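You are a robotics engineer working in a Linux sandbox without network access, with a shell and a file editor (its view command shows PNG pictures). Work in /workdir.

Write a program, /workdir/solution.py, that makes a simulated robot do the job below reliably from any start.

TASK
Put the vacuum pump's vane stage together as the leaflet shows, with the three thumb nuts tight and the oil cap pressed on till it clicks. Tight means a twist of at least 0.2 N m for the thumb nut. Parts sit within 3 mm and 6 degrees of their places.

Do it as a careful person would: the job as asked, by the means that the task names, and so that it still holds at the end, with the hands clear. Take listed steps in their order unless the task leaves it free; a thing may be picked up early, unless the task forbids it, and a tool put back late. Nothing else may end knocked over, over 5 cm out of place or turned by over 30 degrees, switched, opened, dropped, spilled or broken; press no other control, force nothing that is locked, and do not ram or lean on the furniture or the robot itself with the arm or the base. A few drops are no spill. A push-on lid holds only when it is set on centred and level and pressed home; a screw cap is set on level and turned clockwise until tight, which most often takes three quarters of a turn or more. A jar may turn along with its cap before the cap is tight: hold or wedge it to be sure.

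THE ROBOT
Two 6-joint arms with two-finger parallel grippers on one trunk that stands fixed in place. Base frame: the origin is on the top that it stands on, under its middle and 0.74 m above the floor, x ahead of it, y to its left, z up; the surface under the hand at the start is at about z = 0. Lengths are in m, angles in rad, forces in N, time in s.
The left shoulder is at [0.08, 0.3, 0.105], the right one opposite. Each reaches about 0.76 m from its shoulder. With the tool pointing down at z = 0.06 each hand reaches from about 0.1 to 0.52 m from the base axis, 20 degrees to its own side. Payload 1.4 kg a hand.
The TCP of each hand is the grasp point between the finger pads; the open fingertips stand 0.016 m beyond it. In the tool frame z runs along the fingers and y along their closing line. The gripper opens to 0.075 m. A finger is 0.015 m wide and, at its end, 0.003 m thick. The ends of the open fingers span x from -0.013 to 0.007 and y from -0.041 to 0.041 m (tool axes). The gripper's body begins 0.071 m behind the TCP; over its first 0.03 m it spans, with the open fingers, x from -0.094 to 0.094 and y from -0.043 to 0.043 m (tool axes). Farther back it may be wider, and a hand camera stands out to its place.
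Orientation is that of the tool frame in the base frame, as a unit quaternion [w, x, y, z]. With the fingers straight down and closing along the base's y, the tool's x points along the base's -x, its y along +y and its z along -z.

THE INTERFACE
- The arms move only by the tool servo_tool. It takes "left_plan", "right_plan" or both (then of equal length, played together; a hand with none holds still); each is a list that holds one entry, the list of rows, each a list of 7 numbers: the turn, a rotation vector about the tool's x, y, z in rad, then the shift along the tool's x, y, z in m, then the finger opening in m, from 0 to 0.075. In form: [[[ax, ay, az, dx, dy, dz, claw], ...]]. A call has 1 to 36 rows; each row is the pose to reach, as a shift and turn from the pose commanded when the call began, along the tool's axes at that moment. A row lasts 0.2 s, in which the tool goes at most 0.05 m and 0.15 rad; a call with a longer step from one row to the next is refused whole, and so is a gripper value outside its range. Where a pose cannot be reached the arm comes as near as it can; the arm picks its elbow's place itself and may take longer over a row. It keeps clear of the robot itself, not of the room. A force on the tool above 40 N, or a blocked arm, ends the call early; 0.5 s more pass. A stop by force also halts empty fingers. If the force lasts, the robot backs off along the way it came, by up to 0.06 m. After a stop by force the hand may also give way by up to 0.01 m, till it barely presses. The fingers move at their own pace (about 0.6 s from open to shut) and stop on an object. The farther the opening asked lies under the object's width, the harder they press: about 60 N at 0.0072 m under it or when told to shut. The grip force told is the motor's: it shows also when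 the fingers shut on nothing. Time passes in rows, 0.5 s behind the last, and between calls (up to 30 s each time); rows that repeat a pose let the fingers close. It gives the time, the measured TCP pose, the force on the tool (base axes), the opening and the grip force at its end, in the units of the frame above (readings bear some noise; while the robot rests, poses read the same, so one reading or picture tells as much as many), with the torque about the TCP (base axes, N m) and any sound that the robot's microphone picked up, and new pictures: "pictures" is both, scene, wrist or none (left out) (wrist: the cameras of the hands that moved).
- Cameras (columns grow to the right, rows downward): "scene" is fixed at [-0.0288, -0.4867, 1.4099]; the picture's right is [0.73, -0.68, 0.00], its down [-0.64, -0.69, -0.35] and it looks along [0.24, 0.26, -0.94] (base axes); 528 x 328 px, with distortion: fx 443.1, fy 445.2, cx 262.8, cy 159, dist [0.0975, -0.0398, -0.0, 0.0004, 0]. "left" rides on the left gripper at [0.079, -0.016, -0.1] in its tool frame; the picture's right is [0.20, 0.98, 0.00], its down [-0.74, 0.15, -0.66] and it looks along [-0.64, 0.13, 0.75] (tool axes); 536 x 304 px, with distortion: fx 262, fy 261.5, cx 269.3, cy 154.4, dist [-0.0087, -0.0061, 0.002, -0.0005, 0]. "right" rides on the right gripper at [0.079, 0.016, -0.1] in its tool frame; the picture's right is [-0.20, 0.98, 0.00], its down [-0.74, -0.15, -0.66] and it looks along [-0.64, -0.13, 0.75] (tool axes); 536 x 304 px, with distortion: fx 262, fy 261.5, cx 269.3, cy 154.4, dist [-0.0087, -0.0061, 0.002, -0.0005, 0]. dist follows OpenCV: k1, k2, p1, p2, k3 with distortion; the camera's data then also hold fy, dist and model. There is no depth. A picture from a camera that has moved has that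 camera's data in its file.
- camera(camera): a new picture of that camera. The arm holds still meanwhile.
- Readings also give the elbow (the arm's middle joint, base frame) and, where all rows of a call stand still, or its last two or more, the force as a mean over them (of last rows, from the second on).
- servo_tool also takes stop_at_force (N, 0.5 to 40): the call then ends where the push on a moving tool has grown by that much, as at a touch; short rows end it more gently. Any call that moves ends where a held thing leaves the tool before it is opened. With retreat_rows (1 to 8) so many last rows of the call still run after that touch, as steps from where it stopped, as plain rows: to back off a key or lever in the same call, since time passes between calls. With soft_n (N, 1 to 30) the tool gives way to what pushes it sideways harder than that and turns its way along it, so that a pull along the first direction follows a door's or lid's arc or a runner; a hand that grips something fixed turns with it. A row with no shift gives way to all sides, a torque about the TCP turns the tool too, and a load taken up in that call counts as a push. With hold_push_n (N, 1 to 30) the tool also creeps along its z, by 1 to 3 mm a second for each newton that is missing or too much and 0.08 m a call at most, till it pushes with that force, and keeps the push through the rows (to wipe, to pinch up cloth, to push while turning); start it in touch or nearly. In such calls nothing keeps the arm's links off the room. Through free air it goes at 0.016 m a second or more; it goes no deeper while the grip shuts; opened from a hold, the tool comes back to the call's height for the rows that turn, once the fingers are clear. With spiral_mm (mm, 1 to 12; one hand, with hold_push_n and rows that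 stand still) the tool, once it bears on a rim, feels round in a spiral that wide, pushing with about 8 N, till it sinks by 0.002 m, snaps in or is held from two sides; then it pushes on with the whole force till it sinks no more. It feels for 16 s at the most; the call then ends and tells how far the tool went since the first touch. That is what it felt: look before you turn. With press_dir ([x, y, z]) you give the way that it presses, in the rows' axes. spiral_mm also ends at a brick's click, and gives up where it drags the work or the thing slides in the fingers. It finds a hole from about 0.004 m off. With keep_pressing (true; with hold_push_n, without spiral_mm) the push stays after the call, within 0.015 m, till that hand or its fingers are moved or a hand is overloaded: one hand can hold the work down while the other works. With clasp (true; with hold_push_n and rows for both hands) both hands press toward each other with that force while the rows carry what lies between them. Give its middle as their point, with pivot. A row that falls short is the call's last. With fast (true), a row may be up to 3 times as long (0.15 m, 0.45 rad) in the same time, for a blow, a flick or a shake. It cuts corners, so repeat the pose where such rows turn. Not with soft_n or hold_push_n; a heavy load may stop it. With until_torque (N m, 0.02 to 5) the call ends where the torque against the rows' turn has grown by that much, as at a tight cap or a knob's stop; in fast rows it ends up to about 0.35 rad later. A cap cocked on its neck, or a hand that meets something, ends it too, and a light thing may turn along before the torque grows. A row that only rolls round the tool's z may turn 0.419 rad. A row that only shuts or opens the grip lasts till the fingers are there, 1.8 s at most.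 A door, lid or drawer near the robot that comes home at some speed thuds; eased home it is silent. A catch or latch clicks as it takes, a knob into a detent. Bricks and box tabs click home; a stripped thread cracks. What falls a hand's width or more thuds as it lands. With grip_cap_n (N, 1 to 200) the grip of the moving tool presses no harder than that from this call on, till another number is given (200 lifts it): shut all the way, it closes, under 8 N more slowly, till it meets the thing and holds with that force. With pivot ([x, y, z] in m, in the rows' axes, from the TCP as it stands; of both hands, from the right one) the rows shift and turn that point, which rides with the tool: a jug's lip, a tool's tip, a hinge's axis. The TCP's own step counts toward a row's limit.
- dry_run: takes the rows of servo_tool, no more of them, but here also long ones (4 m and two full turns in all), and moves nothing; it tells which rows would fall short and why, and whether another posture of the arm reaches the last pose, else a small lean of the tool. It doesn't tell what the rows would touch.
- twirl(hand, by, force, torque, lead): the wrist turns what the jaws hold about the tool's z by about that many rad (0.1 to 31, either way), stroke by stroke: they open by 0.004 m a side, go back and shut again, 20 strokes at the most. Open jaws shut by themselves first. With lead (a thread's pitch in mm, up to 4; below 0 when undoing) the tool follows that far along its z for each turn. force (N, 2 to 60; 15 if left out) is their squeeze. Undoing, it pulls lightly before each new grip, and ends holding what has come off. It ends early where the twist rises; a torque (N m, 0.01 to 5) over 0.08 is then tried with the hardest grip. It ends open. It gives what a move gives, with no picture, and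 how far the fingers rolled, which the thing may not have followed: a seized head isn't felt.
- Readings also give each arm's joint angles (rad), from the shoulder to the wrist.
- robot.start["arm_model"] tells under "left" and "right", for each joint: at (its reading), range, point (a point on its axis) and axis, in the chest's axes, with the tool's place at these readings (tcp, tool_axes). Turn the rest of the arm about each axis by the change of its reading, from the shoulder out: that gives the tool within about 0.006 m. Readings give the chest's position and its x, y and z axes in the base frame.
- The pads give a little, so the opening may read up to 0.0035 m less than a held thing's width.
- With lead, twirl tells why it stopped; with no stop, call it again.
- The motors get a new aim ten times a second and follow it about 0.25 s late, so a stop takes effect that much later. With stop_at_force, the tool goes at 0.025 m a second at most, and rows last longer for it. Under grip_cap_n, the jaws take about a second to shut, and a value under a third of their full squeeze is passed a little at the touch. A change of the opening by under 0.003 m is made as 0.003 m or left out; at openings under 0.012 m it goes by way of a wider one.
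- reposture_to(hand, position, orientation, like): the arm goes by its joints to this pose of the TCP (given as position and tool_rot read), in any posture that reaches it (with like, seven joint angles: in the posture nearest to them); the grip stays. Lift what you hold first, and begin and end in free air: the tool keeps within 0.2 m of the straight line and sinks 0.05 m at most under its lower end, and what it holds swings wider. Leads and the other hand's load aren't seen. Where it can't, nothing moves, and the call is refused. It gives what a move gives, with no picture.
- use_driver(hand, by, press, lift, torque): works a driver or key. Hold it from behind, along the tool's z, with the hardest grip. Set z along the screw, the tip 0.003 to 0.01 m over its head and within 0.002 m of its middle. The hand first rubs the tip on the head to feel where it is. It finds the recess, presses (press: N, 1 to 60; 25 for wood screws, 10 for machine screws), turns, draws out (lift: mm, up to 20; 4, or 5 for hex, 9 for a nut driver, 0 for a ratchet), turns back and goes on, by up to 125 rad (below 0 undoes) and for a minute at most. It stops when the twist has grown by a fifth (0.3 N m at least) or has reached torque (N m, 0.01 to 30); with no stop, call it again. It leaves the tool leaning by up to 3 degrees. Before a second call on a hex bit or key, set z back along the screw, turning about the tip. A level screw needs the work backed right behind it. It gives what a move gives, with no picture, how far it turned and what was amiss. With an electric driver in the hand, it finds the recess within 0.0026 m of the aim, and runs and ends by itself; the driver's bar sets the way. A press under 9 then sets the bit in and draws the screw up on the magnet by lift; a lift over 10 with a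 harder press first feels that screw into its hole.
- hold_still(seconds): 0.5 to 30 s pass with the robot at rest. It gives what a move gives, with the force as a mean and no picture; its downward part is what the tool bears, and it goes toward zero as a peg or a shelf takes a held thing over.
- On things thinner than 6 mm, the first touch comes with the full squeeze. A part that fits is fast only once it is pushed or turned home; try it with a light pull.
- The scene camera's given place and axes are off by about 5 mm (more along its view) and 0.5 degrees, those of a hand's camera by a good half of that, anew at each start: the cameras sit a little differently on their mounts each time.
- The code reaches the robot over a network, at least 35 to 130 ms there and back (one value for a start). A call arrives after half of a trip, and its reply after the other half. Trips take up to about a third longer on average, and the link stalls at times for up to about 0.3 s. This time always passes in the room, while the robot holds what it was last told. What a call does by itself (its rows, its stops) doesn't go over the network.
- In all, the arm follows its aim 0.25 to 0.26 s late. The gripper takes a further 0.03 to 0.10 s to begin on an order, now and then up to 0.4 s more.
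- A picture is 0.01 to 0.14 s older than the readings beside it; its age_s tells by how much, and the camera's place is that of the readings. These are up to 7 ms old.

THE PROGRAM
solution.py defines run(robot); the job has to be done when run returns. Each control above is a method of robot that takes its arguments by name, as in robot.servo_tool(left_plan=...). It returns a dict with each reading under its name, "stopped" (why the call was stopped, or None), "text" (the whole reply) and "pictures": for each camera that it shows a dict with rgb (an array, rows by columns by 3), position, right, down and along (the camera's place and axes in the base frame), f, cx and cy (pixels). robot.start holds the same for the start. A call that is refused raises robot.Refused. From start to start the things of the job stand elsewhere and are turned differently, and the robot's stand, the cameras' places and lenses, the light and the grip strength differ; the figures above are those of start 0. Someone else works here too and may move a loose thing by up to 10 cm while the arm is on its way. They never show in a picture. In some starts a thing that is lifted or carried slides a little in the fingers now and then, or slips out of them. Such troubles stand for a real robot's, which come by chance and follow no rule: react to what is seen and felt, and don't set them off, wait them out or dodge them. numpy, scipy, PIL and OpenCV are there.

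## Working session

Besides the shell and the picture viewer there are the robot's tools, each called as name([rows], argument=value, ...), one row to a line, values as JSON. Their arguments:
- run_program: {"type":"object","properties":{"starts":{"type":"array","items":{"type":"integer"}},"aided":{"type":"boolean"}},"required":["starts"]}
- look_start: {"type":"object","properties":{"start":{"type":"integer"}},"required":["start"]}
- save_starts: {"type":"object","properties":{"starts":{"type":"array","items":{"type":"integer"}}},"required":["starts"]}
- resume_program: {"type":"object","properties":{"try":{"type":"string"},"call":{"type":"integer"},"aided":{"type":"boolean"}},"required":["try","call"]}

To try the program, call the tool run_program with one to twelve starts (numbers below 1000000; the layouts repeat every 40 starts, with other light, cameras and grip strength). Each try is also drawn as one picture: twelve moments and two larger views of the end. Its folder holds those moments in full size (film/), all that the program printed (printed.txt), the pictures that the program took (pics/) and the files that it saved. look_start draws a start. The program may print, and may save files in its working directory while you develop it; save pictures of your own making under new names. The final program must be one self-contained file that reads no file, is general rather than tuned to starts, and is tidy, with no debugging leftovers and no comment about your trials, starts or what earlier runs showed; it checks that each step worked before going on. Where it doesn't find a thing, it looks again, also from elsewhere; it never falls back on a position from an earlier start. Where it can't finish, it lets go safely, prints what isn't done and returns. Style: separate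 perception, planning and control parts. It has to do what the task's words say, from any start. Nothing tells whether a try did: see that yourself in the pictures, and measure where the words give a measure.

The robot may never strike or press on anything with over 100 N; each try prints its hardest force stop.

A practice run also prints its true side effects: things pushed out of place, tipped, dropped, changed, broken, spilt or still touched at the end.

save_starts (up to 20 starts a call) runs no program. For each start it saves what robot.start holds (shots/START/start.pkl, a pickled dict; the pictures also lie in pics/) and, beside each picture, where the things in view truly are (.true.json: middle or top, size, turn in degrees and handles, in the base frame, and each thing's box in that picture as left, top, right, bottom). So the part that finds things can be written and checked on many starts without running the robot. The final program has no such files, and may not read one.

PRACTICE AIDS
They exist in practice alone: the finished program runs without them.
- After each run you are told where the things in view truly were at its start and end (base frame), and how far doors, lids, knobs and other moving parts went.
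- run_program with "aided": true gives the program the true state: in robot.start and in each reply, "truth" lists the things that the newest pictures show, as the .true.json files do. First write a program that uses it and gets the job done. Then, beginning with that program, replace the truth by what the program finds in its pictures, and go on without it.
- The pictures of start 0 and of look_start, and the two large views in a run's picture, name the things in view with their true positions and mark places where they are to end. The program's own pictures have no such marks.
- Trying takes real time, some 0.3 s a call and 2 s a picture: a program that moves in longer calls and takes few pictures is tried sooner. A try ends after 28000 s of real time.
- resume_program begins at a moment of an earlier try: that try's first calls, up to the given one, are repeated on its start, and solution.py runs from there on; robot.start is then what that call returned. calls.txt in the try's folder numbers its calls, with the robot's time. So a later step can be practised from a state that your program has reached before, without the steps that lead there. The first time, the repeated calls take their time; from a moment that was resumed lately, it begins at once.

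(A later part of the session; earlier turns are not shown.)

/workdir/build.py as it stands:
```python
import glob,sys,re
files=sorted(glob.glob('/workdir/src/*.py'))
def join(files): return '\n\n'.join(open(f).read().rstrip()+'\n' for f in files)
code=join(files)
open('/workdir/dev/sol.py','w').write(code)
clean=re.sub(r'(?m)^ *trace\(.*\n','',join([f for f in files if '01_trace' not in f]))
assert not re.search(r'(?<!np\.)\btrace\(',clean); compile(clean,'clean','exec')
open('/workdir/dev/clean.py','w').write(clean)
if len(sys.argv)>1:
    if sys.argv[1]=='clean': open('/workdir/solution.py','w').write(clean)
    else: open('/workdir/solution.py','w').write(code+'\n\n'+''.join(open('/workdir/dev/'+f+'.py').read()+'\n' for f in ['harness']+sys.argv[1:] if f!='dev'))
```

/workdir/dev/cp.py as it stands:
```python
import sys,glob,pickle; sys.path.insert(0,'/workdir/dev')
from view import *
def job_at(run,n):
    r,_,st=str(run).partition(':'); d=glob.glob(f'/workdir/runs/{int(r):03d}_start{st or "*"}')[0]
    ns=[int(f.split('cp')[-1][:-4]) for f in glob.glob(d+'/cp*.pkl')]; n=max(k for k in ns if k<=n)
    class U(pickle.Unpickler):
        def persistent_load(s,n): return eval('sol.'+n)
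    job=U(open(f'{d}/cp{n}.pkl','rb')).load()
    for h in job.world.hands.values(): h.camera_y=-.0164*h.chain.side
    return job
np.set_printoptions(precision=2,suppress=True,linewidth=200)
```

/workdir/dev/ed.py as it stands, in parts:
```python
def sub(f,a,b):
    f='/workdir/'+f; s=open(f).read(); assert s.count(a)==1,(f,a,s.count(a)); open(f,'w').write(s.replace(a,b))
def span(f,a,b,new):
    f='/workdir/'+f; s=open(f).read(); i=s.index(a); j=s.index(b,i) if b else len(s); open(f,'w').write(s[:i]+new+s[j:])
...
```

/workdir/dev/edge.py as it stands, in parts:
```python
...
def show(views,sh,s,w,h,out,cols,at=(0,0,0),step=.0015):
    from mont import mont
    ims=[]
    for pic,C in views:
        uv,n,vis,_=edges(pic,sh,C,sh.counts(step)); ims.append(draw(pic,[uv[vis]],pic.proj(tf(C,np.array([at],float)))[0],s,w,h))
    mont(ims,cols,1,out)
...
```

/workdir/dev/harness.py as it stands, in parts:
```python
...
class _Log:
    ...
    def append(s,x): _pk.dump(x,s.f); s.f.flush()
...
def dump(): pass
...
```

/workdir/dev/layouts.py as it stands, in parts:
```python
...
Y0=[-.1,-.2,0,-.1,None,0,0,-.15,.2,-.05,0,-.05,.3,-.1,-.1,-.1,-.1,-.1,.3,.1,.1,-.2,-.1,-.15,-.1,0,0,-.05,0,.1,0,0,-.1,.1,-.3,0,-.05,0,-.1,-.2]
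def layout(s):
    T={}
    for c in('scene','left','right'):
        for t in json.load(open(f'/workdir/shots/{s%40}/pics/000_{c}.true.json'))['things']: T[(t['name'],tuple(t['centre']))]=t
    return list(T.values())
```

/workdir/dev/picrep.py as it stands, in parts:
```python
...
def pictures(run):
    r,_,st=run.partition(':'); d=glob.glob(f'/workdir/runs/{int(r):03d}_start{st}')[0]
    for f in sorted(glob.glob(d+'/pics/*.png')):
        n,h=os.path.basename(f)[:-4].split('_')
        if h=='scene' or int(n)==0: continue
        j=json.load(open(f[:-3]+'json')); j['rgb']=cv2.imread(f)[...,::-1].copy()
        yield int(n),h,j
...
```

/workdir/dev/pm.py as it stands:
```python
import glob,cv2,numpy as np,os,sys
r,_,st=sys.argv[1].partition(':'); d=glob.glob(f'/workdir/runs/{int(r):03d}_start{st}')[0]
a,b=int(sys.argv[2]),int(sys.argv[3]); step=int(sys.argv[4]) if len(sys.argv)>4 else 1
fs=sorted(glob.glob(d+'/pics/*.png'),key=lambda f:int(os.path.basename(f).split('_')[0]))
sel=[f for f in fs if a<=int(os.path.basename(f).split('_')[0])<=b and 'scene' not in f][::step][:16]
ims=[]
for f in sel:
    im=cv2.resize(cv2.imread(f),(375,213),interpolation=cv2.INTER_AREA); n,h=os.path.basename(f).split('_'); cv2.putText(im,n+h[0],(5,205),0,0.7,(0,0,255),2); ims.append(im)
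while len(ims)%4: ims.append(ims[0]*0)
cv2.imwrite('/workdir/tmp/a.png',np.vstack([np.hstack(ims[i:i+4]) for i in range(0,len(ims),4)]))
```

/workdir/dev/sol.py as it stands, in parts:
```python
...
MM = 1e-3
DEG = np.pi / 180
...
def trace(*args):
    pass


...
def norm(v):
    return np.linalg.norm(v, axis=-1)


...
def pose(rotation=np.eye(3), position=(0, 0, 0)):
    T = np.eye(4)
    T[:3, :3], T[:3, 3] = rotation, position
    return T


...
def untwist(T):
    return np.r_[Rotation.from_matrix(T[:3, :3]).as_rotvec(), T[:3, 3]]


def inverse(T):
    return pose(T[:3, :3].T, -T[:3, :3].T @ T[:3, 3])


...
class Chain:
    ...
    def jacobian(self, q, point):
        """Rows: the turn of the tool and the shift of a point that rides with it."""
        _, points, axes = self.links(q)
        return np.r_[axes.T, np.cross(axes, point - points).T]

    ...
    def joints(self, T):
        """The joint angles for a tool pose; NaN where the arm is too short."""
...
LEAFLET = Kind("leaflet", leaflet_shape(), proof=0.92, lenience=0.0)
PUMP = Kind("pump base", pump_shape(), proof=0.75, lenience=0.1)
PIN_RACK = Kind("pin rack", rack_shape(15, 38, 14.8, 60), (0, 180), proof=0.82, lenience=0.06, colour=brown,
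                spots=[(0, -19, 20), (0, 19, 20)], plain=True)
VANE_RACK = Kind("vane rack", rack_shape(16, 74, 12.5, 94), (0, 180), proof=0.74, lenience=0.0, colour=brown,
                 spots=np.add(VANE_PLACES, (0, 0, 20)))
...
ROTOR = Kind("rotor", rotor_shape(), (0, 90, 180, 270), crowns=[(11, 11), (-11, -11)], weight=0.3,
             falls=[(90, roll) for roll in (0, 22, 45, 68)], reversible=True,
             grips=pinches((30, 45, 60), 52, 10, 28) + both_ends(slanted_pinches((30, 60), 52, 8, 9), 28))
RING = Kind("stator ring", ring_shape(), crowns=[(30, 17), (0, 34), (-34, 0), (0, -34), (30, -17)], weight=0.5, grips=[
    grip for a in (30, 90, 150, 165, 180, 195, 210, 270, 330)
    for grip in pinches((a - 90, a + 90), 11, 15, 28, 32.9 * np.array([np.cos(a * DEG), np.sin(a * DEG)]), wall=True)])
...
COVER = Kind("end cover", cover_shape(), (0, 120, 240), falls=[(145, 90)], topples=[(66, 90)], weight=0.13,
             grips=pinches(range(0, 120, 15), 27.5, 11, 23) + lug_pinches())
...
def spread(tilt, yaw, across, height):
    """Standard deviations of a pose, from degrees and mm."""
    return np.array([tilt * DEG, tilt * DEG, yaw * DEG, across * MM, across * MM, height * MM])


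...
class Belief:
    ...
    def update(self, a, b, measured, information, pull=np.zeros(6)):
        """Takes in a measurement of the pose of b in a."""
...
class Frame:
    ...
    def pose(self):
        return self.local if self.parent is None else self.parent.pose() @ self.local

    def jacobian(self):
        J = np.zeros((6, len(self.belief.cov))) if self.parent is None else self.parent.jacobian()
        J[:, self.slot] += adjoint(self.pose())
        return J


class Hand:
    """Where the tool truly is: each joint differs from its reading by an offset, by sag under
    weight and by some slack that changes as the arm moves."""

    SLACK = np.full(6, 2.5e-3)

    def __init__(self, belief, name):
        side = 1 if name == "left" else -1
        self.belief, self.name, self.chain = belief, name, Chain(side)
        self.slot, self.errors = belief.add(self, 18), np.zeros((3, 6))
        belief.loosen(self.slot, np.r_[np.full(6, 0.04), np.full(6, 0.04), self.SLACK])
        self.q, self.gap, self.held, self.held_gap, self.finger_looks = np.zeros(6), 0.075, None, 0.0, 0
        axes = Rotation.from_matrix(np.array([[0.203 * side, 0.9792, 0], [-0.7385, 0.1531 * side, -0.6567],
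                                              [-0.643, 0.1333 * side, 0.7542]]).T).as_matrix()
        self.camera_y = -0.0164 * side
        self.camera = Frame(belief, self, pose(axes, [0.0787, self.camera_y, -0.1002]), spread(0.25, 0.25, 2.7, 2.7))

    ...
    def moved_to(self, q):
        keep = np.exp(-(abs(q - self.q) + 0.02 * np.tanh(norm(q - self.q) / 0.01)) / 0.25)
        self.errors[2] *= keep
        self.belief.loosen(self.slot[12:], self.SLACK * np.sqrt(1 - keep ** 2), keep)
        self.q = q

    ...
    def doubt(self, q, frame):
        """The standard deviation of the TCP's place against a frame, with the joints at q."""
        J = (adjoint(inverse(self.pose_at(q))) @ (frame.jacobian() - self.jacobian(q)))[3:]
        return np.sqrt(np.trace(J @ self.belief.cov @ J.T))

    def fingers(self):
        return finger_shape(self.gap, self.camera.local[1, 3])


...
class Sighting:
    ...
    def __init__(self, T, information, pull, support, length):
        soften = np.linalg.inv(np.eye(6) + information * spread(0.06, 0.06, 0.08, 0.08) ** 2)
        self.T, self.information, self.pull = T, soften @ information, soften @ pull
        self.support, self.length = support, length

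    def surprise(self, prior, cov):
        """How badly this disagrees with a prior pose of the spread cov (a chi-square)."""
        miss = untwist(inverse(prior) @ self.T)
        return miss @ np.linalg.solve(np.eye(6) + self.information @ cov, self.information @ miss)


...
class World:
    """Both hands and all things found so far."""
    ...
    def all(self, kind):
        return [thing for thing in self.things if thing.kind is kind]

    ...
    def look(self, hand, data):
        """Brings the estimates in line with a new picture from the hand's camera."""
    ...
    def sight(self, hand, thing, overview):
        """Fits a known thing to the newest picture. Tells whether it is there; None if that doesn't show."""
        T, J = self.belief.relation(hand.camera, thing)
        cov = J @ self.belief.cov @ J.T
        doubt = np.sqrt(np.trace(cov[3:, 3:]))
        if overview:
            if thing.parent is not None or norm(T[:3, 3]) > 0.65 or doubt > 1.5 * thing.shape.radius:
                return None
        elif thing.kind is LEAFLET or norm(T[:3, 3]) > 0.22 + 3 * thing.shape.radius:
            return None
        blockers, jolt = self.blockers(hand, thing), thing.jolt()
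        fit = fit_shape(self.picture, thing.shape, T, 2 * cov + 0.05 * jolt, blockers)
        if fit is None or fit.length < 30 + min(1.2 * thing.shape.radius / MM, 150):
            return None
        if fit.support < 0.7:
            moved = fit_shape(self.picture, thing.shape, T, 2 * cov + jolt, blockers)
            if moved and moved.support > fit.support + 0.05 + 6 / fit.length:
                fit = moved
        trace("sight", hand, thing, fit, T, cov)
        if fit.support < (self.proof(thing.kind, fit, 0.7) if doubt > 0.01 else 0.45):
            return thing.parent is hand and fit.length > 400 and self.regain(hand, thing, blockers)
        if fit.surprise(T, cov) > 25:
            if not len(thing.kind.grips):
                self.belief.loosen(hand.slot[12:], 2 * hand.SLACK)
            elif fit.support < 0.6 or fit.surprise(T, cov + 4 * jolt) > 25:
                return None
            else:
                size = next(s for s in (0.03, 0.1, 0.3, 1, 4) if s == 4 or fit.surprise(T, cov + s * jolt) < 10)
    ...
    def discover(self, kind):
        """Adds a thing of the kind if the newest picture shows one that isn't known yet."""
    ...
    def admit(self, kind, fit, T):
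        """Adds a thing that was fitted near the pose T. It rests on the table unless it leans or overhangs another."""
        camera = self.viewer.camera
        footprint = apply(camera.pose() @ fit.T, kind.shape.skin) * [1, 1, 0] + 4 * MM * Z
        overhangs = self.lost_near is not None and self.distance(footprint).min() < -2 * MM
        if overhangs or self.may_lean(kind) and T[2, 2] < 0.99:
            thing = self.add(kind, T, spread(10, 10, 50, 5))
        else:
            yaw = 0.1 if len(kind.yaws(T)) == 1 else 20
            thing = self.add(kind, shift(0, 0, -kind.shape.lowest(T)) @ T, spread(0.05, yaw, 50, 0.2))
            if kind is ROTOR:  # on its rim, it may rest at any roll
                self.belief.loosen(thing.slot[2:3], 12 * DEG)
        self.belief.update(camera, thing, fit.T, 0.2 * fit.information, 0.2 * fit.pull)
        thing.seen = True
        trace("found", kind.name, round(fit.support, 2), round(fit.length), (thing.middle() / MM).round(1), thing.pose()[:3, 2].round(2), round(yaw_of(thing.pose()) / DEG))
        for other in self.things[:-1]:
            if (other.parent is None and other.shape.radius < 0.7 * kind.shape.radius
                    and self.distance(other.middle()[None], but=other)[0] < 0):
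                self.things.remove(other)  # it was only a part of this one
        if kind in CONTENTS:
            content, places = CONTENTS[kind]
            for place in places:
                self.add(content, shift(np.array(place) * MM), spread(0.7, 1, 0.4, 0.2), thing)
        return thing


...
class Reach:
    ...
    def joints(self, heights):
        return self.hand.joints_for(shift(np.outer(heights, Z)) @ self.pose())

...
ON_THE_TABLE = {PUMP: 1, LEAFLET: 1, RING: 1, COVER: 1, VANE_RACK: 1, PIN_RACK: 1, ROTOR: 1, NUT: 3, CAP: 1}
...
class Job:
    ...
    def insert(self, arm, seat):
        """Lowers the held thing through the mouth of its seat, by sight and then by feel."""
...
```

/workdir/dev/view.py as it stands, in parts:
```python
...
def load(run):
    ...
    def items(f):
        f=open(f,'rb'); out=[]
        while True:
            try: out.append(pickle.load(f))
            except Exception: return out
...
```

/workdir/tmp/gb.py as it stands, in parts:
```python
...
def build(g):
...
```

```bash
cd /workdir && head -30 dev/layouts.py dev/truth.py | cut -c1-220; cat dev/ed.py
```

```text
==> dev/layouts.py <==
import json,numpy as np
Y0=[-.1,-.2,0,-.1,None,0,0,-.15,.2,-.05,0,-.05,.3,-.1,-.1,-.1,-.1,-.1,.3,.1,.1,-.2,-.1,-.15,-.1,0,0,-.05,0,.1,0,0,-.1,.1,-.3,0,-.05,0,-.1,-.2]
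def layout(s):
    T={}
    for c in('scene','left','right'):
        for t in json.load(open(f'/workdir/shots/{s%40}/pics/000_{c}.true.json'))['things']: T[(t['name'],tuple(t['centre']))]=t
    return list(T.values())

==> dev/truth.py <==
def truth_init(job,start):
    import json
    T={}
    for c in('scene','left','right'):
        for t in json.load(open(f'/workdir/shots/{start%40}/pics/000_{c}.true.json'))['things']: T[(t['name'],tuple(t['centre']))]=t
    y0=[-.1,-.2,0,-.1,None,0,0,-.15,.2,-.05,0,-.05,.3,-.1,-.1,-.1,-.1,-.1,.3,.1,.1,-.2,-.1,-.15,-.1,0,0,-.05,0,.1,0,0,-.1,.1,-.3,0,-.05,0,-.1,-.2][start%40]
    w=job.world
    job.pump=w.add(PUMP,shift(.3,y0,.05),spread(.05,2,8,.5))
    r=w.add(PIN_RACK,shift(.38,y0+.31,0),spread(.05,1,3,.3))
    for p in PIN_PLACES: w.add(PIN,shift(np.array(p)*MM),spread(.7,.1,.4,.2),r)
    r=w.add(VANE_RACK,shift(.23,y0-.24,0),spread(.05,1,3,.3))
    for p in VANE_PLACES: w.add(VANE,shift(np.array(p)*MM),spread(.7,1,.4,.2),r)
    for t in T.values():
        k={'slotted rotor':ROTOR,'stator ring':RING,'end cover':COVER,'thumb nut':NUT,'oil cap':CAP}.get(t['name'])
        if k: w.add(k,shift(*t['centre'][:2],0)@spin(Z,(t['yaw']+90)*DEG),spread(.05,.1 if k.round else 2,3,.2))
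def calib(job):
    for arm in job.arms.values():
        job.travel(arm,PARKED)
    for arm in job.arms.values():
        h=arm.hand; d=job.pump.pose()[:3,3]-h.chain.base; az=np.arctan2(d[1],d[0]); job.use(h)
        for da,q2,q3,q4,q6 in((0,-.2,1.65,1.4,0),(.2,0.1,1.45,1.4,.9)):
            job.travel(arm,np.array([-h.chain.side*az+da,q2,q3,q4,1.57,q6]),look=True)
def sub(f,a,b):
    f='/workdir/'+f; s=open(f).read(); assert s.count(a)==1,(f,a,s.count(a)); open(f,'w').write(s.replace(a,b))
def span(f,a,b,new):
    f='/workdir/'+f; s=open(f).read(); i=s.index(a); j=s.index(b,i) if b else len(s); open(f,'w').write(s[:i]+new+s[j:])
G,S,K,P,W,L,C,J=['src/'+n+'.py' for n in ('10_geometry','20_shapes','25_kinds','30_perception','35_world','50_planning','60_control','70_job')]
```

```bash
cd /workdir && python build.py && cp dev/sol.py dev/sol_a.py && python - <<'E'
import sys; sys.path.insert(0,'dev')
from ed import *
sub(P,'''    SLACK = np.full(6, 2.5e-3)
''','''    OFFSET = np.array([0.012, 0.012, 0.012, 0.045, 0.035, 0.045])
    SLACK = np.full(6, 2.5e-3)
''')
sub(P,'np.r_[np.full(6, 0.04), np.full(6, 0.04), self.SLACK]','np.r_[self.OFFSET, np.full(6, 0.04), self.SLACK]')
E
python build.py && cp dev/sol.py dev/sol_b.py
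cat > dev/mkset.py <<'E'
from picrep import *
import os
out='/workdir/tmp/surveys'; os.makedirs(out,exist_ok=True)
nominal={h:x.camera.local for h,x in World().hands.items()}; chains={h:x.chain for h,x in World().hands.items()}
for d in sorted(glob.glob('/workdir/runs/*_start*')):
    r,st=d.split('/')[-1].split('_start'); f=f'{out}/{r}_{st}.pkl'; seq=[]
    if os.path.exists(f): continue
    if os.path.exists(d+'/calls.pkl') and not os.path.exists(d+'/n0'):
        LOG,_=load(f'{r}:{st}'); src=[(n,h,p) for n,(a,k,rep) in enumerate(LOG) if n and a=='servo_tool' and isinstance(rep,dict) for h,p in (rep.get('pictures') or {}).items()]
    elif len(glob.glob(d+'/pics/*.png'))>8 and not os.path.exists(d+'/n0'): src=pictures(f'{r}:{st}')
    else: continue
    for n,h,j in src:
        cam=pose(Rotation.from_matrix(np.c_[j['right'],j['down'],j['along']]).as_matrix(),j['position'])
        if len(seq)>=2 and cam[2,3]<0.35 or len(seq)>=22: break
        seq.append((n,h,chains[h].joints(cam@inverse(nominal[h])),j))
    if len(seq)>4: pickle.dump(seq,open(f,'wb')); print(r,st,len(seq),end='; ')
E
python dev/mkset.py
cat > dev/mc.py <<'E'
import sys,os,glob,pickle,importlib; sys.path.insert(0,'/workdir/dev')
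import numpy as np
from layouts import layout,Y0
from multiprocessing import Pool
sol=importlib.import_module(sys.argv[1]); globals().update({k:v for k,v in vars(sol).items() if not k.startswith('__')})
np.set_printoptions(precision=1,suppress=True,linewidth=200)
def survey(seq,delta=None,verbose=False,most=99):
    w=World(); N=[0]; bad=[0,0]
    def tr(what,*a):
        if what=='sight':
            hand,thing,fit,T,cov=a; d=untwist(inverse(T)@fit.T); bad[0]+=fit.support<.5 or fit.surprise(T,cov)>25; bad[1]+=1
            if verbose: print(N[0],f'     see {thing.name[:9]:9s} sup {fit.support:.2f} len {fit.length:4.0f} chi {fit.surprise(T,cov):5.1f}',np.r_[d[:3]/DEG,d[3:]/MM].round(1))
        elif verbose: print(N[0],what,*a)
    sol.trace=tr
    for view,(n,h,q,j) in enumerate(seq[:most],-2):
        N[0]=f'{n}{h[0]}'; hand=w.hands[h]
        hand.moved_to(q+(delta[h] if delta else 0)); hand.gap=0.075 if view<0 else 0.0
        w.look(hand,j)
        if view<0: continue
        missing=lambda:[k for k,c in ON_THE_TABLE.items() if len(w.all(k))<c]
        for kind in missing():
            if kind is LEAFLET and view>=8: continue
            w.lenience[kind]=kind.lenience*np.interp(view,(3,9,24),(0,.65,1))
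            while kind in missing() and w.discover(kind): pass
    return w,bad
def score(w,st):
    y0=Y0[st%40] if Y0[st%40] is not None else .3
    tru={PUMP:[(.3,y0)],PIN_RACK:[(.38,y0+.31)],VANE_RACK:[(.23,y0-.24)]}
    for t in layout(st):
        k={'slotted rotor':ROTOR,'stator ring':RING,'end cover':COVER,'leaflet':LEAFLET}.get(t['name'])
        if k: tru.setdefault(k,[]).append(t['centre'][:2])
    return {t.name:round(min(norm(t.pose()[:2,3]-np.array(p)) for p in tru[t.kind])/MM) for t in w.things if t.kind in tru}
def base(f):
    g=f[:-4]+'.err'
    if not os.path.exists(g): w,_=survey(pickle.load(open(f,'rb'))); pickle.dump({h:x.errors[0] for h,x in w.hands.items()},open(g,'wb'))
    return pickle.load(open(g,'rb'))
def trial(a,verbose=False):
    f,seed=a; st=int(f[:-4].split('_')[-1]); rng=np.random.default_rng([seed,st])
    delta={h:e-rng.normal(0,np.array([.5,.5,.5,2.7,2,2.7])*DEG) for h,e in base(f).items()} if seed else None
    w,bad=survey(pickle.load(open(f,'rb')),delta,verbose,int(os.environ.get('MOST',99))); s=score(w,st)
    return os.path.basename(f)[:-4],seed,s,bad,len(w.things)
if __name__=='__main__':
    fs=sorted(glob.glob('/workdir/tmp/surveys/*.pkl'))
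    if sys.argv[2]=='one': print(trial(('/workdir/tmp/surveys/'+sys.argv[3]+'.pkl',int(sys.argv[4])),True)); sys.exit()
    with Pool(2) as p:
        if sys.argv[2]=='base': p.map(base,fs,1); sys.exit()
        R=p.map(trial,[(f,s) for f in fs for s in range(int(sys.argv[2]),int(sys.argv[3]))],1)
    pickle.dump(R,open(f'/workdir/tmp/mc_{sys.argv[1]}.pkl','wb'))
    worst=np.array([max([v for k,v in r[2].items() if k!='leaflet'] or [0]) for r in R]); leaf=np.array([r[2].get('leaflet',0) for r in R])
    print(len(R),'worst q50,90,99,100',np.quantile(worst,[.5,.9,.99,1]),'leaflet',np.quantile(leaf,[.5,.9,.99,1]),'things',np.mean([r[4] for r in R]).round(2),'misfits',np.bincount([r[3][0] for r in R]))
    for r,x,l in zip(R,worst,leaf):
        if x>40 or l>45 or r[3][0]>=3: print(r)
E
export OMP_NUM_THREADS=1 OPENBLAS_NUM_THREADS=1; time python dev/mc.py sol_b base
```

```text
026 34 22; 027 23 22; Traceback (most recent call last):
  File "/workdir/dev/mkset.py", line 9, in <module>
    LOG,_=load(f'{r}:{st}'); src=[(n,h,p) for n,(a,k,rep) in enumerate(LOG) if n and a=='servo_tool' and isinstance(rep,dict) for h,p in (rep.get('pictures') or {}).items()]
          ~~~~^^^^^^^^^^^^^
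  File "/workdir/dev/view.py", line 17, in load
    LOG=items(d+'/calls.pkl'); LOG[0][1]['n0']=int(open(d+'/n0').read()) if os.path.exists(d+'/n0') else 0
                               ~~~^^^
IndexError: list index out of range

real	0m34.036s
user	0m42.132s
sys	0m0.402s
```

```bash
cd /workdir && sed -i "s/if os.path.exists(d+'\/calls.pkl') and not/if os.path.exists(d+'\/calls.pkl') and os.path.getsize(d+'\/calls.pkl')>5e6 and not/" dev/mkset.py && python dev/mkset.py; ls -la runs/*/calls.pkl | awk '$5<5e6' | wc -l; export OMP_NUM_THREADS=1 OPENBLAS_NUM_THREADS=1; time python dev/mc.py sol_b base
```

```text
032 31 11; 033 2 12; 033 26 9; 033 5 7; 035 20 9; 035 27 8; 035 37 9; 039 64 6; 040 57 11; 048 100 22; 049 201 9; 049 211 22; 049 214 6; 049 217 13; 049 225 11; 049 233 9; 049 49 8; 049 50 13; 049 56 8; 049 62 22; 049 63 22; 049 68 22; 050 100 20; 050 103 8; 050 211 9; 050 62 22; 050 63 22; 050 68 13; 051 311 10; 051 312 13; 051 313 10; 051 314 9; 051 315 7; 051 316 9; 051 317 9; 051 318 6; 051 319 9; 051 320 8; 051 321 13; 051 322 10; 052 321 11; 3
Still running in the background as job /tmp/bash_jobs.1000/db955e8576ed (pid 4643).
```

View /workdir/runs/051_start315/film.png

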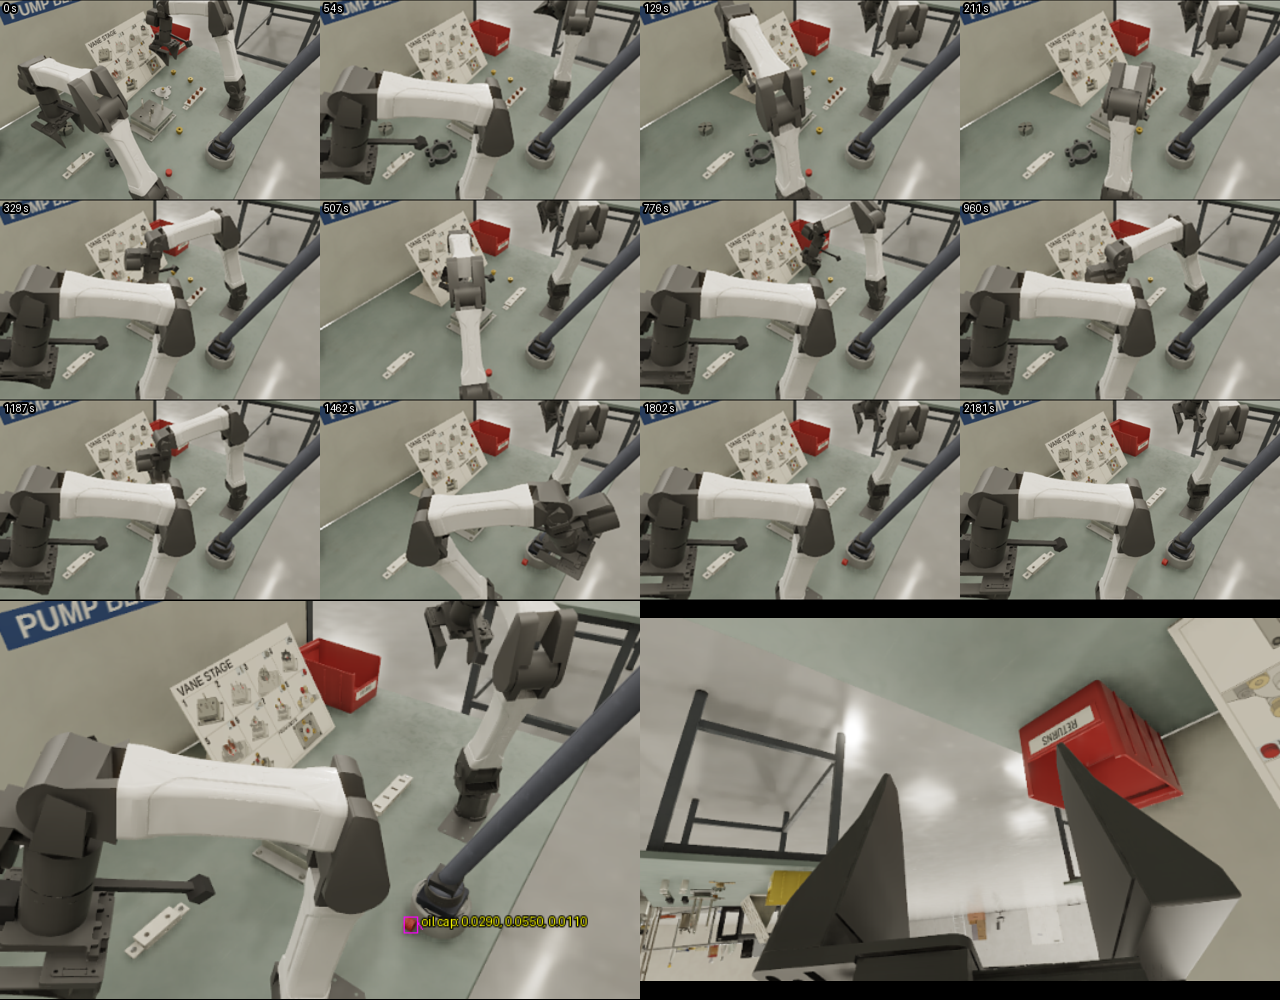

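```bash
cd /workdir && grep -n "STAND" -B1 -A12 src/20_shapes.py | head -70; sed -n 88,101p src/70_job.py; sed -n 235,420p src/70_job.py
```

```text
307-
308:STAND = stand_shape()
    def rearrange(self, thing, seat):
        """Puts a thing where, or so that, it is easier to take to its seat."""
        self.confirm(self.arm_near(thing.middle()), thing)
        try:
            spare = self.planner.spare_seat(thing, seat)
        except Trouble:
            arm = self.fish_out(thing)
            spare = self.planner.spare_seat(thing, seat)
        else:
            spare.thing = thing
            arm = self.pick(spare)
        self.set_down(arm, spare)
        if not thing.seen:
            self.confirm(arm, thing)

    def tell_ends(self, cap):
        """Looks at an end of the cap, to know which way round it is."""
        arm, eyes = self.arm_near(cap.middle()), []
        while len(eyes) < 3:
            self.confirm(arm, cap, eyes, cap.pose()[:3, 2])
            if self.world.sort_ends(cap):
                return
            eyes.append(arm.hand.camera.pose()[:3, 3])

    def get_bearings(self, arm, thing, q):
        """Looks at a thing from a safe distance till the hand knows its way to a posture close to it."""
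        hand, eyes = arm.hand, []
        while len(eyes) < 3 and hand.doubt(q, thing) > 4.5 * MM:
            trace("doubt", thing.name, hand.doubt(q, thing) / MM)
            self.inspect(arm, thing, eyes, 0.2 if eyes else 0.23)
            eyes.append(hand.camera.pose()[:3, 3])

    # ---- picking up

    def loose(self, seat):
        """The parts that may go to a seat: the one that is meant for it, else all that are in none."""
        if seat.thing in self.world.things:
            return [seat.thing]
        return [thing for thing in self.world.all(seat.kind) if not thing.fitted]

    def may_go(self, arm, way_down, opening):
        """Whether there is a free route to a way down, and the robot lets the arm go along both."""
        with contextlib.suppress(Trouble):
            return arm.can_follow(np.r_[self.planner.route(arm.hand, way_down[0], opening), way_down], opening)
        return False

    def choose(self, seat):
        """The best way to take a part for the seat."""
        for thing, hand, k in self.planner.grips(self.loose(seat), seat):
            reach, arm = Reach(self.planner, thing, hand, k), self.use(hand)
            if self.may_go(arm, reach.joints((reach.height, reach.height / 2, 0, -0.003)), reach.opening):
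                return arm, reach
            thing.bar(hand, k)
        raise Trouble("no grip on it is left to try")

    def reach_for(self, seat):
        """Brings open fingers over a thing for the seat, planning anew if a closer look shifts it."""
        for _ in range(8):
            arm, reach = self.choose(seat)
            hand, thing, planned = arm.hand, reach.thing, reach.joints([0])[0]
            trace("grip", thing.name, hand.name, "yaw", round(yaw_of(reach.pose() @ DOWN) / DEG), "pitch", round(np.arcsin(-reach.pose()[2, 0]) / DEG), round(np.arcsin(-thing.kind.grips[reach.k][2, 0]) / DEG), round(thing.kind.widths[reach.k] / MM), "aside", thing.kind.asides[reach.k], "open", round(reach.opening / MM), "room", round(reach.room / MM), reach.height)
            if seat.parent is not None:
                over_seat = hand.joints_for(seat.pose(seat.entry) @ thing.kind.turns @ thing.kind.grips[reach.k])
                self.get_bearings(arm, seat.parent, over_seat[ease(over_seat).argmax()])
            self.get_bearings(arm, thing, planned)
            if not abs(reach.joints([0]) - planned).max() < 0.04:
                continue
            before = thing.middle()
            self.travel(arm, reach.joints([reach.height])[0], reach.opening, look=True)
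            if not thing.seen:
                self.confirm(arm, thing)
            if norm(thing.middle() - before) < 0.008 and reach.room_at([0], reach.opening)[0] > min(reach.room - MM, 0):
                if norm((hand.pose() - reach.pose(reach.height))[:3, 3]) < APPROACH:
                    return arm, reach
                thing.bar(hand, reach.k)
        raise Trouble("the hand does not get over it")

    def pick(self, seat):
        arm, reach = self.reach_for(seat)
        hand, thing = arm.hand, reach.thing
        thing.bar(hand, reach.k)
        thing.misses += 1
        self.close_in(arm, lambda: reach.pose(reach.height), np.clip(reach.room, 2.5 * MM, 8 * MM))
        flat = thing.middle()[2] - thing.shape.lowest(thing.pose()) < 0.005
        self.close_in(arm, lambda: reach.pose(0.004 * flat), 1.6 * MM)
        if flat:  # the fingertips have to go right down beside it
            arm.rise(thing.shape.lowest(thing.pose()) - apply(hand.pose(), FINGER_TIP)[:, 2].min() - 0.5 * MM,
                     learn=False)
        arm.shut_on(thing.kind.widths[reach.k])
        self.world.grasp(hand, thing, reach.k)
        arm.rise(reach.height, look=True)
        trace("in hand", (untwist(thing.local @ thing.kind.grips[reach.k]) / np.repeat([DEG, MM], 3)))
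        return arm

    def fish_out(self, thing):
        """Lifts a thing that no proper grip gets to, by nipping its top any way that there is room for."""
        for hand, grip in self.planner.rough_grips(thing) if thing.is_small_and_loose() else ():
            arm = self.use(hand)
            way_down = hand.joints_for(shift(thing.middle() + np.outer([APPROACH, APPROACH / 2, 0], Z)) @ grip)
            if self.may_go(arm, way_down, WIDE_OPEN):
                break
        else:
            raise Trouble("there is no way to grip it")
        trace("fish out", thing.name, hand.name, (thing.middle() / MM).round(), untwist(grip @ DOWN) / np.repeat([DEG, MM], 3))
        self.get_bearings(arm, thing, way_down[-1])
        self.travel(arm, hand.joints_for(shift(thing.middle() + APPROACH * Z) @ grip), WIDE_OPEN, look=True)
        for height in (APPROACH / 2, 0):
            with contextlib.suppress(Trouble):  # near enough may do
                self.close_in(arm, lambda: shift(thing.middle() + height * Z) @ grip, 2 * MM + height / 10)
        arm.rest(0.0, rows=5)
        if not arm.is_gripping():
            raise Trouble("the fingers missed it")
        self.world.nip(hand, thing, thing.shape.middle, spread(5, 10, 3, 2))
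        arm.rise(APPROACH, look=True)
        return arm

    # ---- putting in

    def carry(self, arm, seat, height, fine=False, **options):
        """Moves the held thing straight to a height over its seat. Returns how it lies to the seat."""
        thing, goal = arm.hand.held, seat.pose(height)
        if thing.kind.round:
            goal = goal @ spin(Z, yaw_of(inverse(goal) @ thing.pose()))
        if fine:
            turn = min(1.5, 0.035 / thing.shape.radius)
            arm.nudge(goal @ inverse(thing.local), thing.pose()[:3, 3], spread(turn, turn, 0.7, 1.5), look=True)
        else:
            arm.move(goal @ inverse(thing.local), look=True, **options)
        trace("offset", seat, thing, f"at {height / MM:.0f}")
        return seat.offset(thing)

    def present(self, arm, seat):
        hand = arm.hand
        turn = self.planner.best_turn(hand, seat)
        if turn is None:
            raise Trouble("its place is out of reach")
        seat.local = seat.local @ turn
        self.travel(arm, hand.joints_for(seat.pose(seat.entry) @ inverse(hand.held.local)), look=True)
        trace("offset", seat, hand.held, "presented")

    def line_up(self, arm, seat):
        """Brings the held thing just over the mouth of its seat."""
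        offset = seat.offset(arm.hand.held)
        for _ in range(5):
            if offset[5] < seat.mouth + MM:
                arm.rise(seat.mouth + 0.006 - offset[5])
            offset = self.carry(arm, seat, seat.mouth + (0.004 if norm(offset[3:5]) < 0.006 else 0.01), fine=True)
            if norm(offset[3:5]) < 0.8 * MM and abs(offset[2]) * arm.hand.held.shape.radius < 0.6 * MM:
                return

    def insert(self, arm, seat):
        """Lowers the held thing through the mouth of its seat, by sight and then by feel."""
        thing, arm.clicked = arm.hand.held, False
        for _ in range(4):
            self.line_up(arm, seat)
            if thing.seen is False and thing.shape.radius > 0.04:
                raise Trouble("it has shifted in the fingers")
            offset = self.carry(arm, seat, max(seat.mouth - 0.007, seat.release - 0.002), learn=False)
            if offset[5] > seat.mouth - 0.004:
                if angle_between(arm.hand.pose()[:3, 2], -Z) < 36 * DEG:
                    arm.feel_in(8, 0.004)
                else:  # the soft wrist of a slanting hand would wander off in a spiral
                    arm.press(9)
                offset = seat.offset(thing)
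                trace("offset", seat, thing, "spiral")
            if norm(offset[3:5]) > 0.008:  # it has slid off to one side
                continue
            if offset[5] < seat.mouth - 0.004:
                break
            self.world.touch(thing, seat.pose(seat.mouth)[2, 3])
        else:
            raise Trouble("it does not go in")
        if offset[5] > seat.release + 0.003:
            offset = self.carry(arm, seat, seat.release, learn=False)
        if seat.push or offset[5] > seat.release + 0.003:
            arm.press(seat.push or 12)
            offset = seat.offset(thing)
            trace("offset", seat, thing, "pressed")
        if offset[5] > seat.release + 0.004 and not seat.push:
            raise Trouble("it sticks on the way in")

    def release(self, arm, seat):
        """Lets go, and looks where the thing has come to rest. All but a nut or a push fit slide on down."""
        thing = seat.thing
        rest = np.clip(seat.offset(thing)[5], 0, seat.mouth - 0.004) * (1 if seat.kind is NUT or seat.push else 0.25)
        self.world.release(arm.hand, thing, seat.parent, seat.local @ shift(0, 0, rest),
                           spread(1, 1, 0.6, 1 + seat.release / MM / 3))
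        thing.fitted = True
        arm.open_by(0.007)
        arm.rise(APPROACH, look=True)
        trace("offset", seat, thing, f"left {thing.seen}")

    def set_down(self, arm, spare):
        """Leaves the held thing in a free place of the table."""
        thing = arm.hand.held
        self.present(arm, spare)
        self.line_up(arm, spare)
        _, _, yaw, x, y, _ = self.carry(arm, spare, -0.002, learn=False)
        self.world.release(arm.hand, thing, None, shift(x, y, 0) @ spare.pose(),
                           spread(0.05, 3 + abs(yaw) / DEG, 2, 0.2))
```

```bash
cd /workdir && sed -n 266,308p src/20_shapes.py; sed -n 140,290p src/60_control.py; ls tmp/surveys/*.err | wc -l
```

```text
    return [(*centre, radius) for centre in np.linspace(start, end, int(norm(np.subtract(end, start)) / spacing) + 2)]


def hand_spheres(gap, camera_y):
    """Spheres in the tool frame that fill the fingers, the gripper and its camera."""
    spheres, y = [], gap / MM / 2
    for side in (-1, 1):
        for z in (13.5, 10, 6, 1, -5, -12, -20, -30, -42, -58):
            back, thick = (np.interp(-z, -FINGER[:, 0], FINGER[:, k]) for k in (1, 2))
            r = thick / 2
            spheres += rod((FINGER_FRONT - r, side * (y + r), z), (back + r, side * (y + r), z), r, max(2.4 * r, 7))
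        spheres += rod((-46, side * (y + 12), -30), (-59, side * (y + 19), -45), 2, 15)
        spheres += [(-92, side * (y + 21), -57, 2)]
    if gap < 0.022:  # too narrow a slot to let a stud pass
        spheres += rod((-18, 0, -2), (-58, 0, -46), 3, 8) + rod((-66, 0, -50), (-91, 0, -58), 3, 9)
    spheres += [(x, y, -86, 18) for x in (-78, -44, -10) for y in (-48, -16, 16, 48)]
    spheres += rod((28, 0, -102), (80, 1.2 * camera_y / MM, -112), 26, 30) + rod((-44, 0, -125), (-44, 0, -166), 40, 50)
    return np.array(spheres) * MM


def guard_spheres(camera_y):
    """Spheres in the tool frame that the robot keeps clear of its own body, whatever the opening."""
    spheres = rod((50, 0.8 * camera_y / MM, -103), (84, 1.15 * camera_y / MM, -115), 29, 20)
    spheres += rod((0, -57, -63), (0, 57, -63), 25, 25) + rod((-89, 0, -78), (-78, 0, -221), 24, 25)
    for side in (-1, 1):
        spheres += rod((-1, 37 * side, 3), (-87, 55 * side, -67), 24, 20)
        spheres += rod((3, 53 * side, -34), (-47, 60 * side, -67), 20, 25)
    return np.array(spheres) * MM


def stand_shape():
    """The mast between the arms, and their feet."""
    s = Shape()
    s.cylinder(0, 0, 20, 0, 700)
    s.cylinder(0, 0, 36, 0, 60)
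    for y in (-300, 300):
        s.cylinder(60, y, 28, 0, 130)
        s.solids.append(Hull([np.array([60 + r * np.cos(a), y + r * np.sin(a) + 71 * np.sign(np.sin(a)), z]) * MM
                              for a in np.arange(1, 16, 2) * np.pi / 8 for r, z in ((25, 0), (25, 48), (12, 64))]))
    return s.finish()


STAND = stand_shape()
        return np.r_[[self.hand.q], path]

    def move(self, tool, stride=0.012, **options):
        return self.follow(self.line_to(tool), stride, **options)

    def nudge(self, tool, point, tolerance, **options):
        """Corrects a small miss of a point that rides with the tool. Each joint that moves comes to
        rest a little at random, so only those move that are worth it."""
        hand = self.hand
        change = tool @ inverse(hand.pose())
        miss = np.r_[untwist(change)[:3], apply(change, point[None])[0] - point] / tolerance
        if norm(miss) > 6:
            return self.move(tool, **options)
        J = hand.chain.jacobian(hand.q + hand.error(hand.q), point) / tolerance[:, None]
        choices = []
        for moving in itertools.product((0, 1), repeat=6):
            A = J * moving
            step = np.linalg.solve(A.T @ A + np.eye(6) / 0.05 ** 2, A.T @ miss)
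            outside = max(0.0, -joint_margin(hand.q + step))
            choices.append((np.sum((A @ step - miss) ** 2) + np.sum((A * SCATTER) ** 2) + 1e3 * outside, step))
        return self.follow([hand.q, hand.q + min(choices[1:], key=lambda choice: choice[0])[1]], **options)

    def rise(self, height, **options):
        return self.move(shift(0, 0, height) @ self.hand.pose(), **options)

    def can_follow(self, path, opening):
        """Asks the robot whether it would let the arm go along a path."""
        if self.command is None:
            self.anchor()
        tools = self.hand.chain.tool(self.lag.aim(path[np.linspace(0, len(path) - 1, min(len(path), 36)).astype(int)]))
        plan = np.array([[*untwist(inverse(self.command) @ T), opening] for T in tools])
        for last, turn in itertools.pairwise(plan[:, :3]):
            if norm(turn - last) > np.pi:  # past half a turn, keep going the same way round
                turn *= 1 - 2 * np.pi / norm(turn)
        with contextlib.suppress(self.robot.Refused):
            return "fall short" not in self.robot.dry_run(**{self.name + "_plan": [plan.tolist()]})["text"]
        return False

    def press(self, force):
        """Pushes straight down with a force, or as much of it as the wrist bears, by aiming each joint
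        past its place. Then it lets up again."""
        hand = self.hand
        torque = hand.chain.jacobian(hand.q + hand.error(hand.q), hand.pose()[:3, 3])[5] * -force
        torque *= min(1.0, 0.33 / abs(torque / STIFFNESS).max())
        shares = np.r_[np.linspace(0, 1, 7)[1:], 1, 1, 1][:, None]
        self.send(self.lag.aim(hand.q + shares * torque / STIFFNESS, np.clip(torque, -1, 1)))
        self.rest(rows=2, look=True)

    def wring(self, path, torque, briskly):
        """Turns what the fingers hold clockwise along a path: briskly till it gets stiff, then in ever
        smaller steps till it withstands a torque at rest. Returns the most that it withstood."""
        hand, withstood = self.hand, [0.0]
        if briskly and self.follow(path, learn=False, until_torque=0.35):
            return 0.0
        fine = np.insert(path, range(1, len(path)), (path[1:] + path[:-1]) / 2, axis=0)
        k = norm(fine - hand.q).argmin()
        while withstood[-1] < torque and k < len(fine) - 1:
            k = min(k + 1 + int(14 * (torque - withstood[-1])) * (len(withstood) > 1), len(fine) - 1)
            self.send([self.lag.aim(fine[k], np.clip((fine[k] - fine[k - 1]) / 0.002, -1, 1))] * 3)
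            wound_up = yaw_of(hand.chain.tool(hand.q) @ inverse(hand.chain.tool(fine[k]))) * STIFFNESS[5]
            withstood.append(min(self.reply[self.name + "_ft_torque"][2], wound_up + 0.1))
            trace("wring", k, self.reply[self.name + "_ft_torque"][2], round(wound_up, 2))
        return max(withstood)

    def is_gripping(self):
        return self.opening == 0 and self.hand.gap > 0.002

    def shut_on(self, width):
        self.rest(0.0, rows=4)
        trace("gap", self.hand.gap / MM, width / MM)
        if abs(self.hand.gap + MM - width) > 3 * MM:
            raise Trouble("the fingers missed it")

    def open_by(self, width):
        self.rest(min(self.hand.gap + width, WIDE_OPEN), rows=3)

    def feel_in(self, force, radius):
        """Presses down and feels round in a spiral till the held thing sinks."""
        still, down = [[0.0] * 6 + [self.opening]] * 2, (-self.hand.pose()[2, :3]).tolist()
        reply = self.robot.servo_tool(**{self.name + "_plan": [still]}, hold_push_n=force, spiral_mm=radius / MM,
                                      press_dir=down, pictures="wrist")
        self.command = None
        self.take(reply)

    def rest(self, opening=None, rows=1, look=False, **options):
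        """Stays put, perhaps to move the fingers or to take a picture."""
        return self.send([self.lag.aim(self.hand.q)] * rows, look, opening, **options)
38
```

```bash
cd /workdir && python - <<'E'
import sys,os; sys.path.insert(0,'dev')
from ed import *
span(P,'''        soften = np.linalg.inv(np.eye(6) + information * spread''','''    def surprise''','''        self.T, self.information, self.pull, self.support, self.length = T, information, pull, support, length
        self.soften(spread(0.06, 0.06, 0.08, 0.08))

    def soften(self, sigma):
        """Allows for an error that the picture doesn't show."""
        share = np.linalg.inv(np.eye(6) + self.information * sigma ** 2)
        self.information, self.pull = share @ self.information, share @ self.pull

''')
sub(P,'''    def fingers(self):
''','''    def curvature(self):
        """How far off the filter's linear reckoning may be, for as long as the hand's lean is in doubt."""
        J = self.jacobian()[:3]
        return np.trace(J @ self.belief.cov @ J.T) * np.repeat([1.0, 0.5], 3)

    def fingers(self):
''')
sub(W,'''        trace("sight", hand, thing, fit, T, cov)
''','''        if overview:
            fit.soften(hand.curvature())
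        trace("sight", hand, thing, fit, T, cov)
''')
sub(W,'''        self.belief.update(camera, thing, fit.T, 0.2 * fit.information, 0.2 * fit.pull)
''','''        fit.soften(self.viewer.curvature())
        self.belief.update(camera, thing, fit.T, 0.2 * fit.information, 0.2 * fit.pull)
''')
os.system('python build.py && cp dev/sol.py dev/sol_c.py')
sub(W,'''            if thing.parent is not None or norm(T[:3, 3]) > 0.65 or doubt > 1.5 * thing.shape.radius:
''','''            most = 0.02 if thing.kind is LEAFLET else 1.5 * thing.shape.radius  # its print has many straight lines
            if thing.parent is not None or norm(T[:3, 3]) > 0.65 or doubt > most:
''')
os.system('python build.py && cp dev/sol.py dev/sol_d.py')
E
export OMP_NUM_THREADS=1 OPENBLAS_NUM_THREADS=1; for v in b c d; do echo $v; MOST=5 python dev/mc.py sol_$v one 051_321 0 | cut -c1-130; done; (for v in a b c d; do echo $v; MOST=7 python dev/mc.py sol_$v 1 4; done > tmp/mc.txt 2>&1 &)
```

```text
b
7r found leaflet 0.99 272 [ 627.9 -320.3  132.5] [-0.  0.  1.] -12
7r found thumb nut 0.71 94 [375.1  23.1  11. ] [-0. -0.  1.] 0
11r      see leaflet   sup 0.98 len  376 chi  43.0 [  2.8  -7.5   2.7 -18.2 -39.1  47.3]
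11r      see thumb nut sup 0.82 len  120 chi   1.6 [-0.6 -0.  -0.1  0.2  0.1 -8.2]
11r found pump base 0.81 945 [ 286.6 -205.8   51.5] [0. 0. 1.] -2
11r found thumb nut 0.82 114 [ 180.4 -135.7   11. ] [ 0. -0.  1.] 0
14r      see pump base sup 0.83 len  975 chi   9.2 [-0.7  0.6 -0.3  4.  -1.8 -1.4]
14r      see leaflet   sup 0.88 len  324 chi   5.9 [ 0.2 -0.1 -0.   0.9  2.   0.4]
14r      see thumb nut sup 0.84 len  116 chi   0.5 [ 0.   0.  -0.1  0.4  0.5  0. ]
14r found end cover 0.8 504 [ 332.5 -416.8   15.5] [ 0. -0.  1.] 24
('051_321', 0, {'pump base': 17, 'end cover': 19}, [np.int64(1), 5], 5)
c
7r found leaflet 0.99 272 [ 628.8 -320.8  132.5] [-0.  0.  1.] -12
7r found thumb nut 0.78 92 [375.7  21.6  11. ] [-0. -0.  1.] 0
11r      see leaflet   sup 0.73 len  376 chi   9.3 [ 1.1 -0.5  2.2 -6.2 14.   3.4]
11r      see thumb nut sup 0.80 len  116 chi  21.9 [ -1.3  -1.9  -0.8  -5.7 -30.1 -10.1]
11r found pump base 0.82 948 [ 294.6 -206.3   51.5] [-0. -0.  1.] 0
11r found thumb nut 0.82 118 [ 188.5 -139.4   11. ] [-0. -0.  1.] 0
11r found oil cap 0.71 98 [293.9 -60.9   8. ] [ 0. -0.  1.] 0
14r      see pump base sup 0.83 len  975 chi  10.7 [-1.  -0.8 -0.3 -1.6 -5.  -3.4]
14r      see leaflet   sup 0.91 len  274 chi  16.7 [-0.4 -0.1  0.1 -2.6 12.5  1.2]
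14r      see thumb nut sup 0.83 len  114 chi   4.2 [-0.1 -0.2 -0.  -0.1 -2.5 -1.2]
14r      see oil cap   sup 0.63 len   68 chi   0.5 [-0.1  0.  -0.1  0.1 -0.6 -0.5]
14r found end cover 0.8 498 [ 340.7 -417.8   15.5] [-0. -0.  1.] 24
('051_321', 0, {'pump base': 10, 'end cover': 11}, [np.int64(0), 6], 6)
d
7r found leaflet 0.99 272 [ 628.8 -320.8  132.5] [-0.  0.  1.] -12
7r found thumb nut 0.78 92 [375.7  21.6  11. ] [-0. -0.  1.] 0
11r      see thumb nut sup 0.83 len  118 chi   5.2 [ -1.7  -3.9   0.6  -7.  -32.5  -3. ]
11r found pump base 0.81 940 [ 286.9 -202.3   51.5] [-0. -0.  1.] 0
11r found thumb nut 0.81 120 [ 179.7 -136.4   11. ] [-0. -0.  1.] 0
11r found oil cap 0.71 98 [284.3 -57.    8. ] [ 0. -0.  1.] 0
14r      see pump base sup 0.83 len  975 chi   3.1 [-0.7 -0.4 -0.2 -1.2 -2.1 -2. ]
14r      see leaflet   sup 0.88 len  322 chi   1.1 [ 0.5 -0.   0.4  1.3 -3.6 -0.3]
14r      see thumb nut sup 0.81 len  110 chi   0.4 [-0.  -0.1  0.  -0.3 -0.6 -0.6]
14r      see oil cap   sup 0.64 len   66 chi   0.0 [-0.   0.  -0.  -0.2  0.1 -0.3]
14r found end cover 0.8 502 [ 335.8 -413.3   15.5] [-0. -0.  1.] 24
('051_321', 0, {'pump base': 16, 'end cover': 17}, [np.int64(0), 5], 6)
```

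```bash
cd /workdir && ls runs/051_start315/pics/*.png | xargs -n1 basename | sort -n | tail -75 | sed 's/.png//; s/_left/l/; s/_right/r/' | tr '\n' ' '; tail -330 runs/051_start315/calls.txt | awk '{printf "%s", substr($4,1,1)}'; echo
```

```text
590r 596r 603r 606r 607r 612r 614r 615r 616r 621r 626l 631r 633r 635r 636r 638r 639r 645l 647l 649l 653l 655l 657l 660l 669l 672l 676l 685r 687r 689r 691r 693r 695r 697r 699r 705r 707r 708r 710r 729l 733l 736l 754l 757l 760l 779l 782l 785l 801l 804l 807l 824l 827l 830l 845l 848l 851l 869l 872l 875l 894l 897l 900l 917l 921l 924l 941l 944l 947l 966l 969l 973l 992l 995l 998l rssrdsddrddsrssssssssssrsrssrsrsddrdddddddddddddsrssrssrddsdddddrdddddddsrssrssrddsdddddrdddddddsrssrssrdsddrdddddddddsrssrssrdsdrddddddddddsrssrssrdsddrddddddddsrssrssrdsddrddddddddddsrssrssrsdrddddddddddddddsrssrssrdsdrdddddddddddsrssrssrddsdddrddddddddsrssrssrdsddrddddddddddddsrssrssrdsdrdddddddddddddsrssrssrdsddrdddddddddddd
```

```bash
cd /workdir && python dev/pm.py 51:315 645 736
```

```text
(no output)
```

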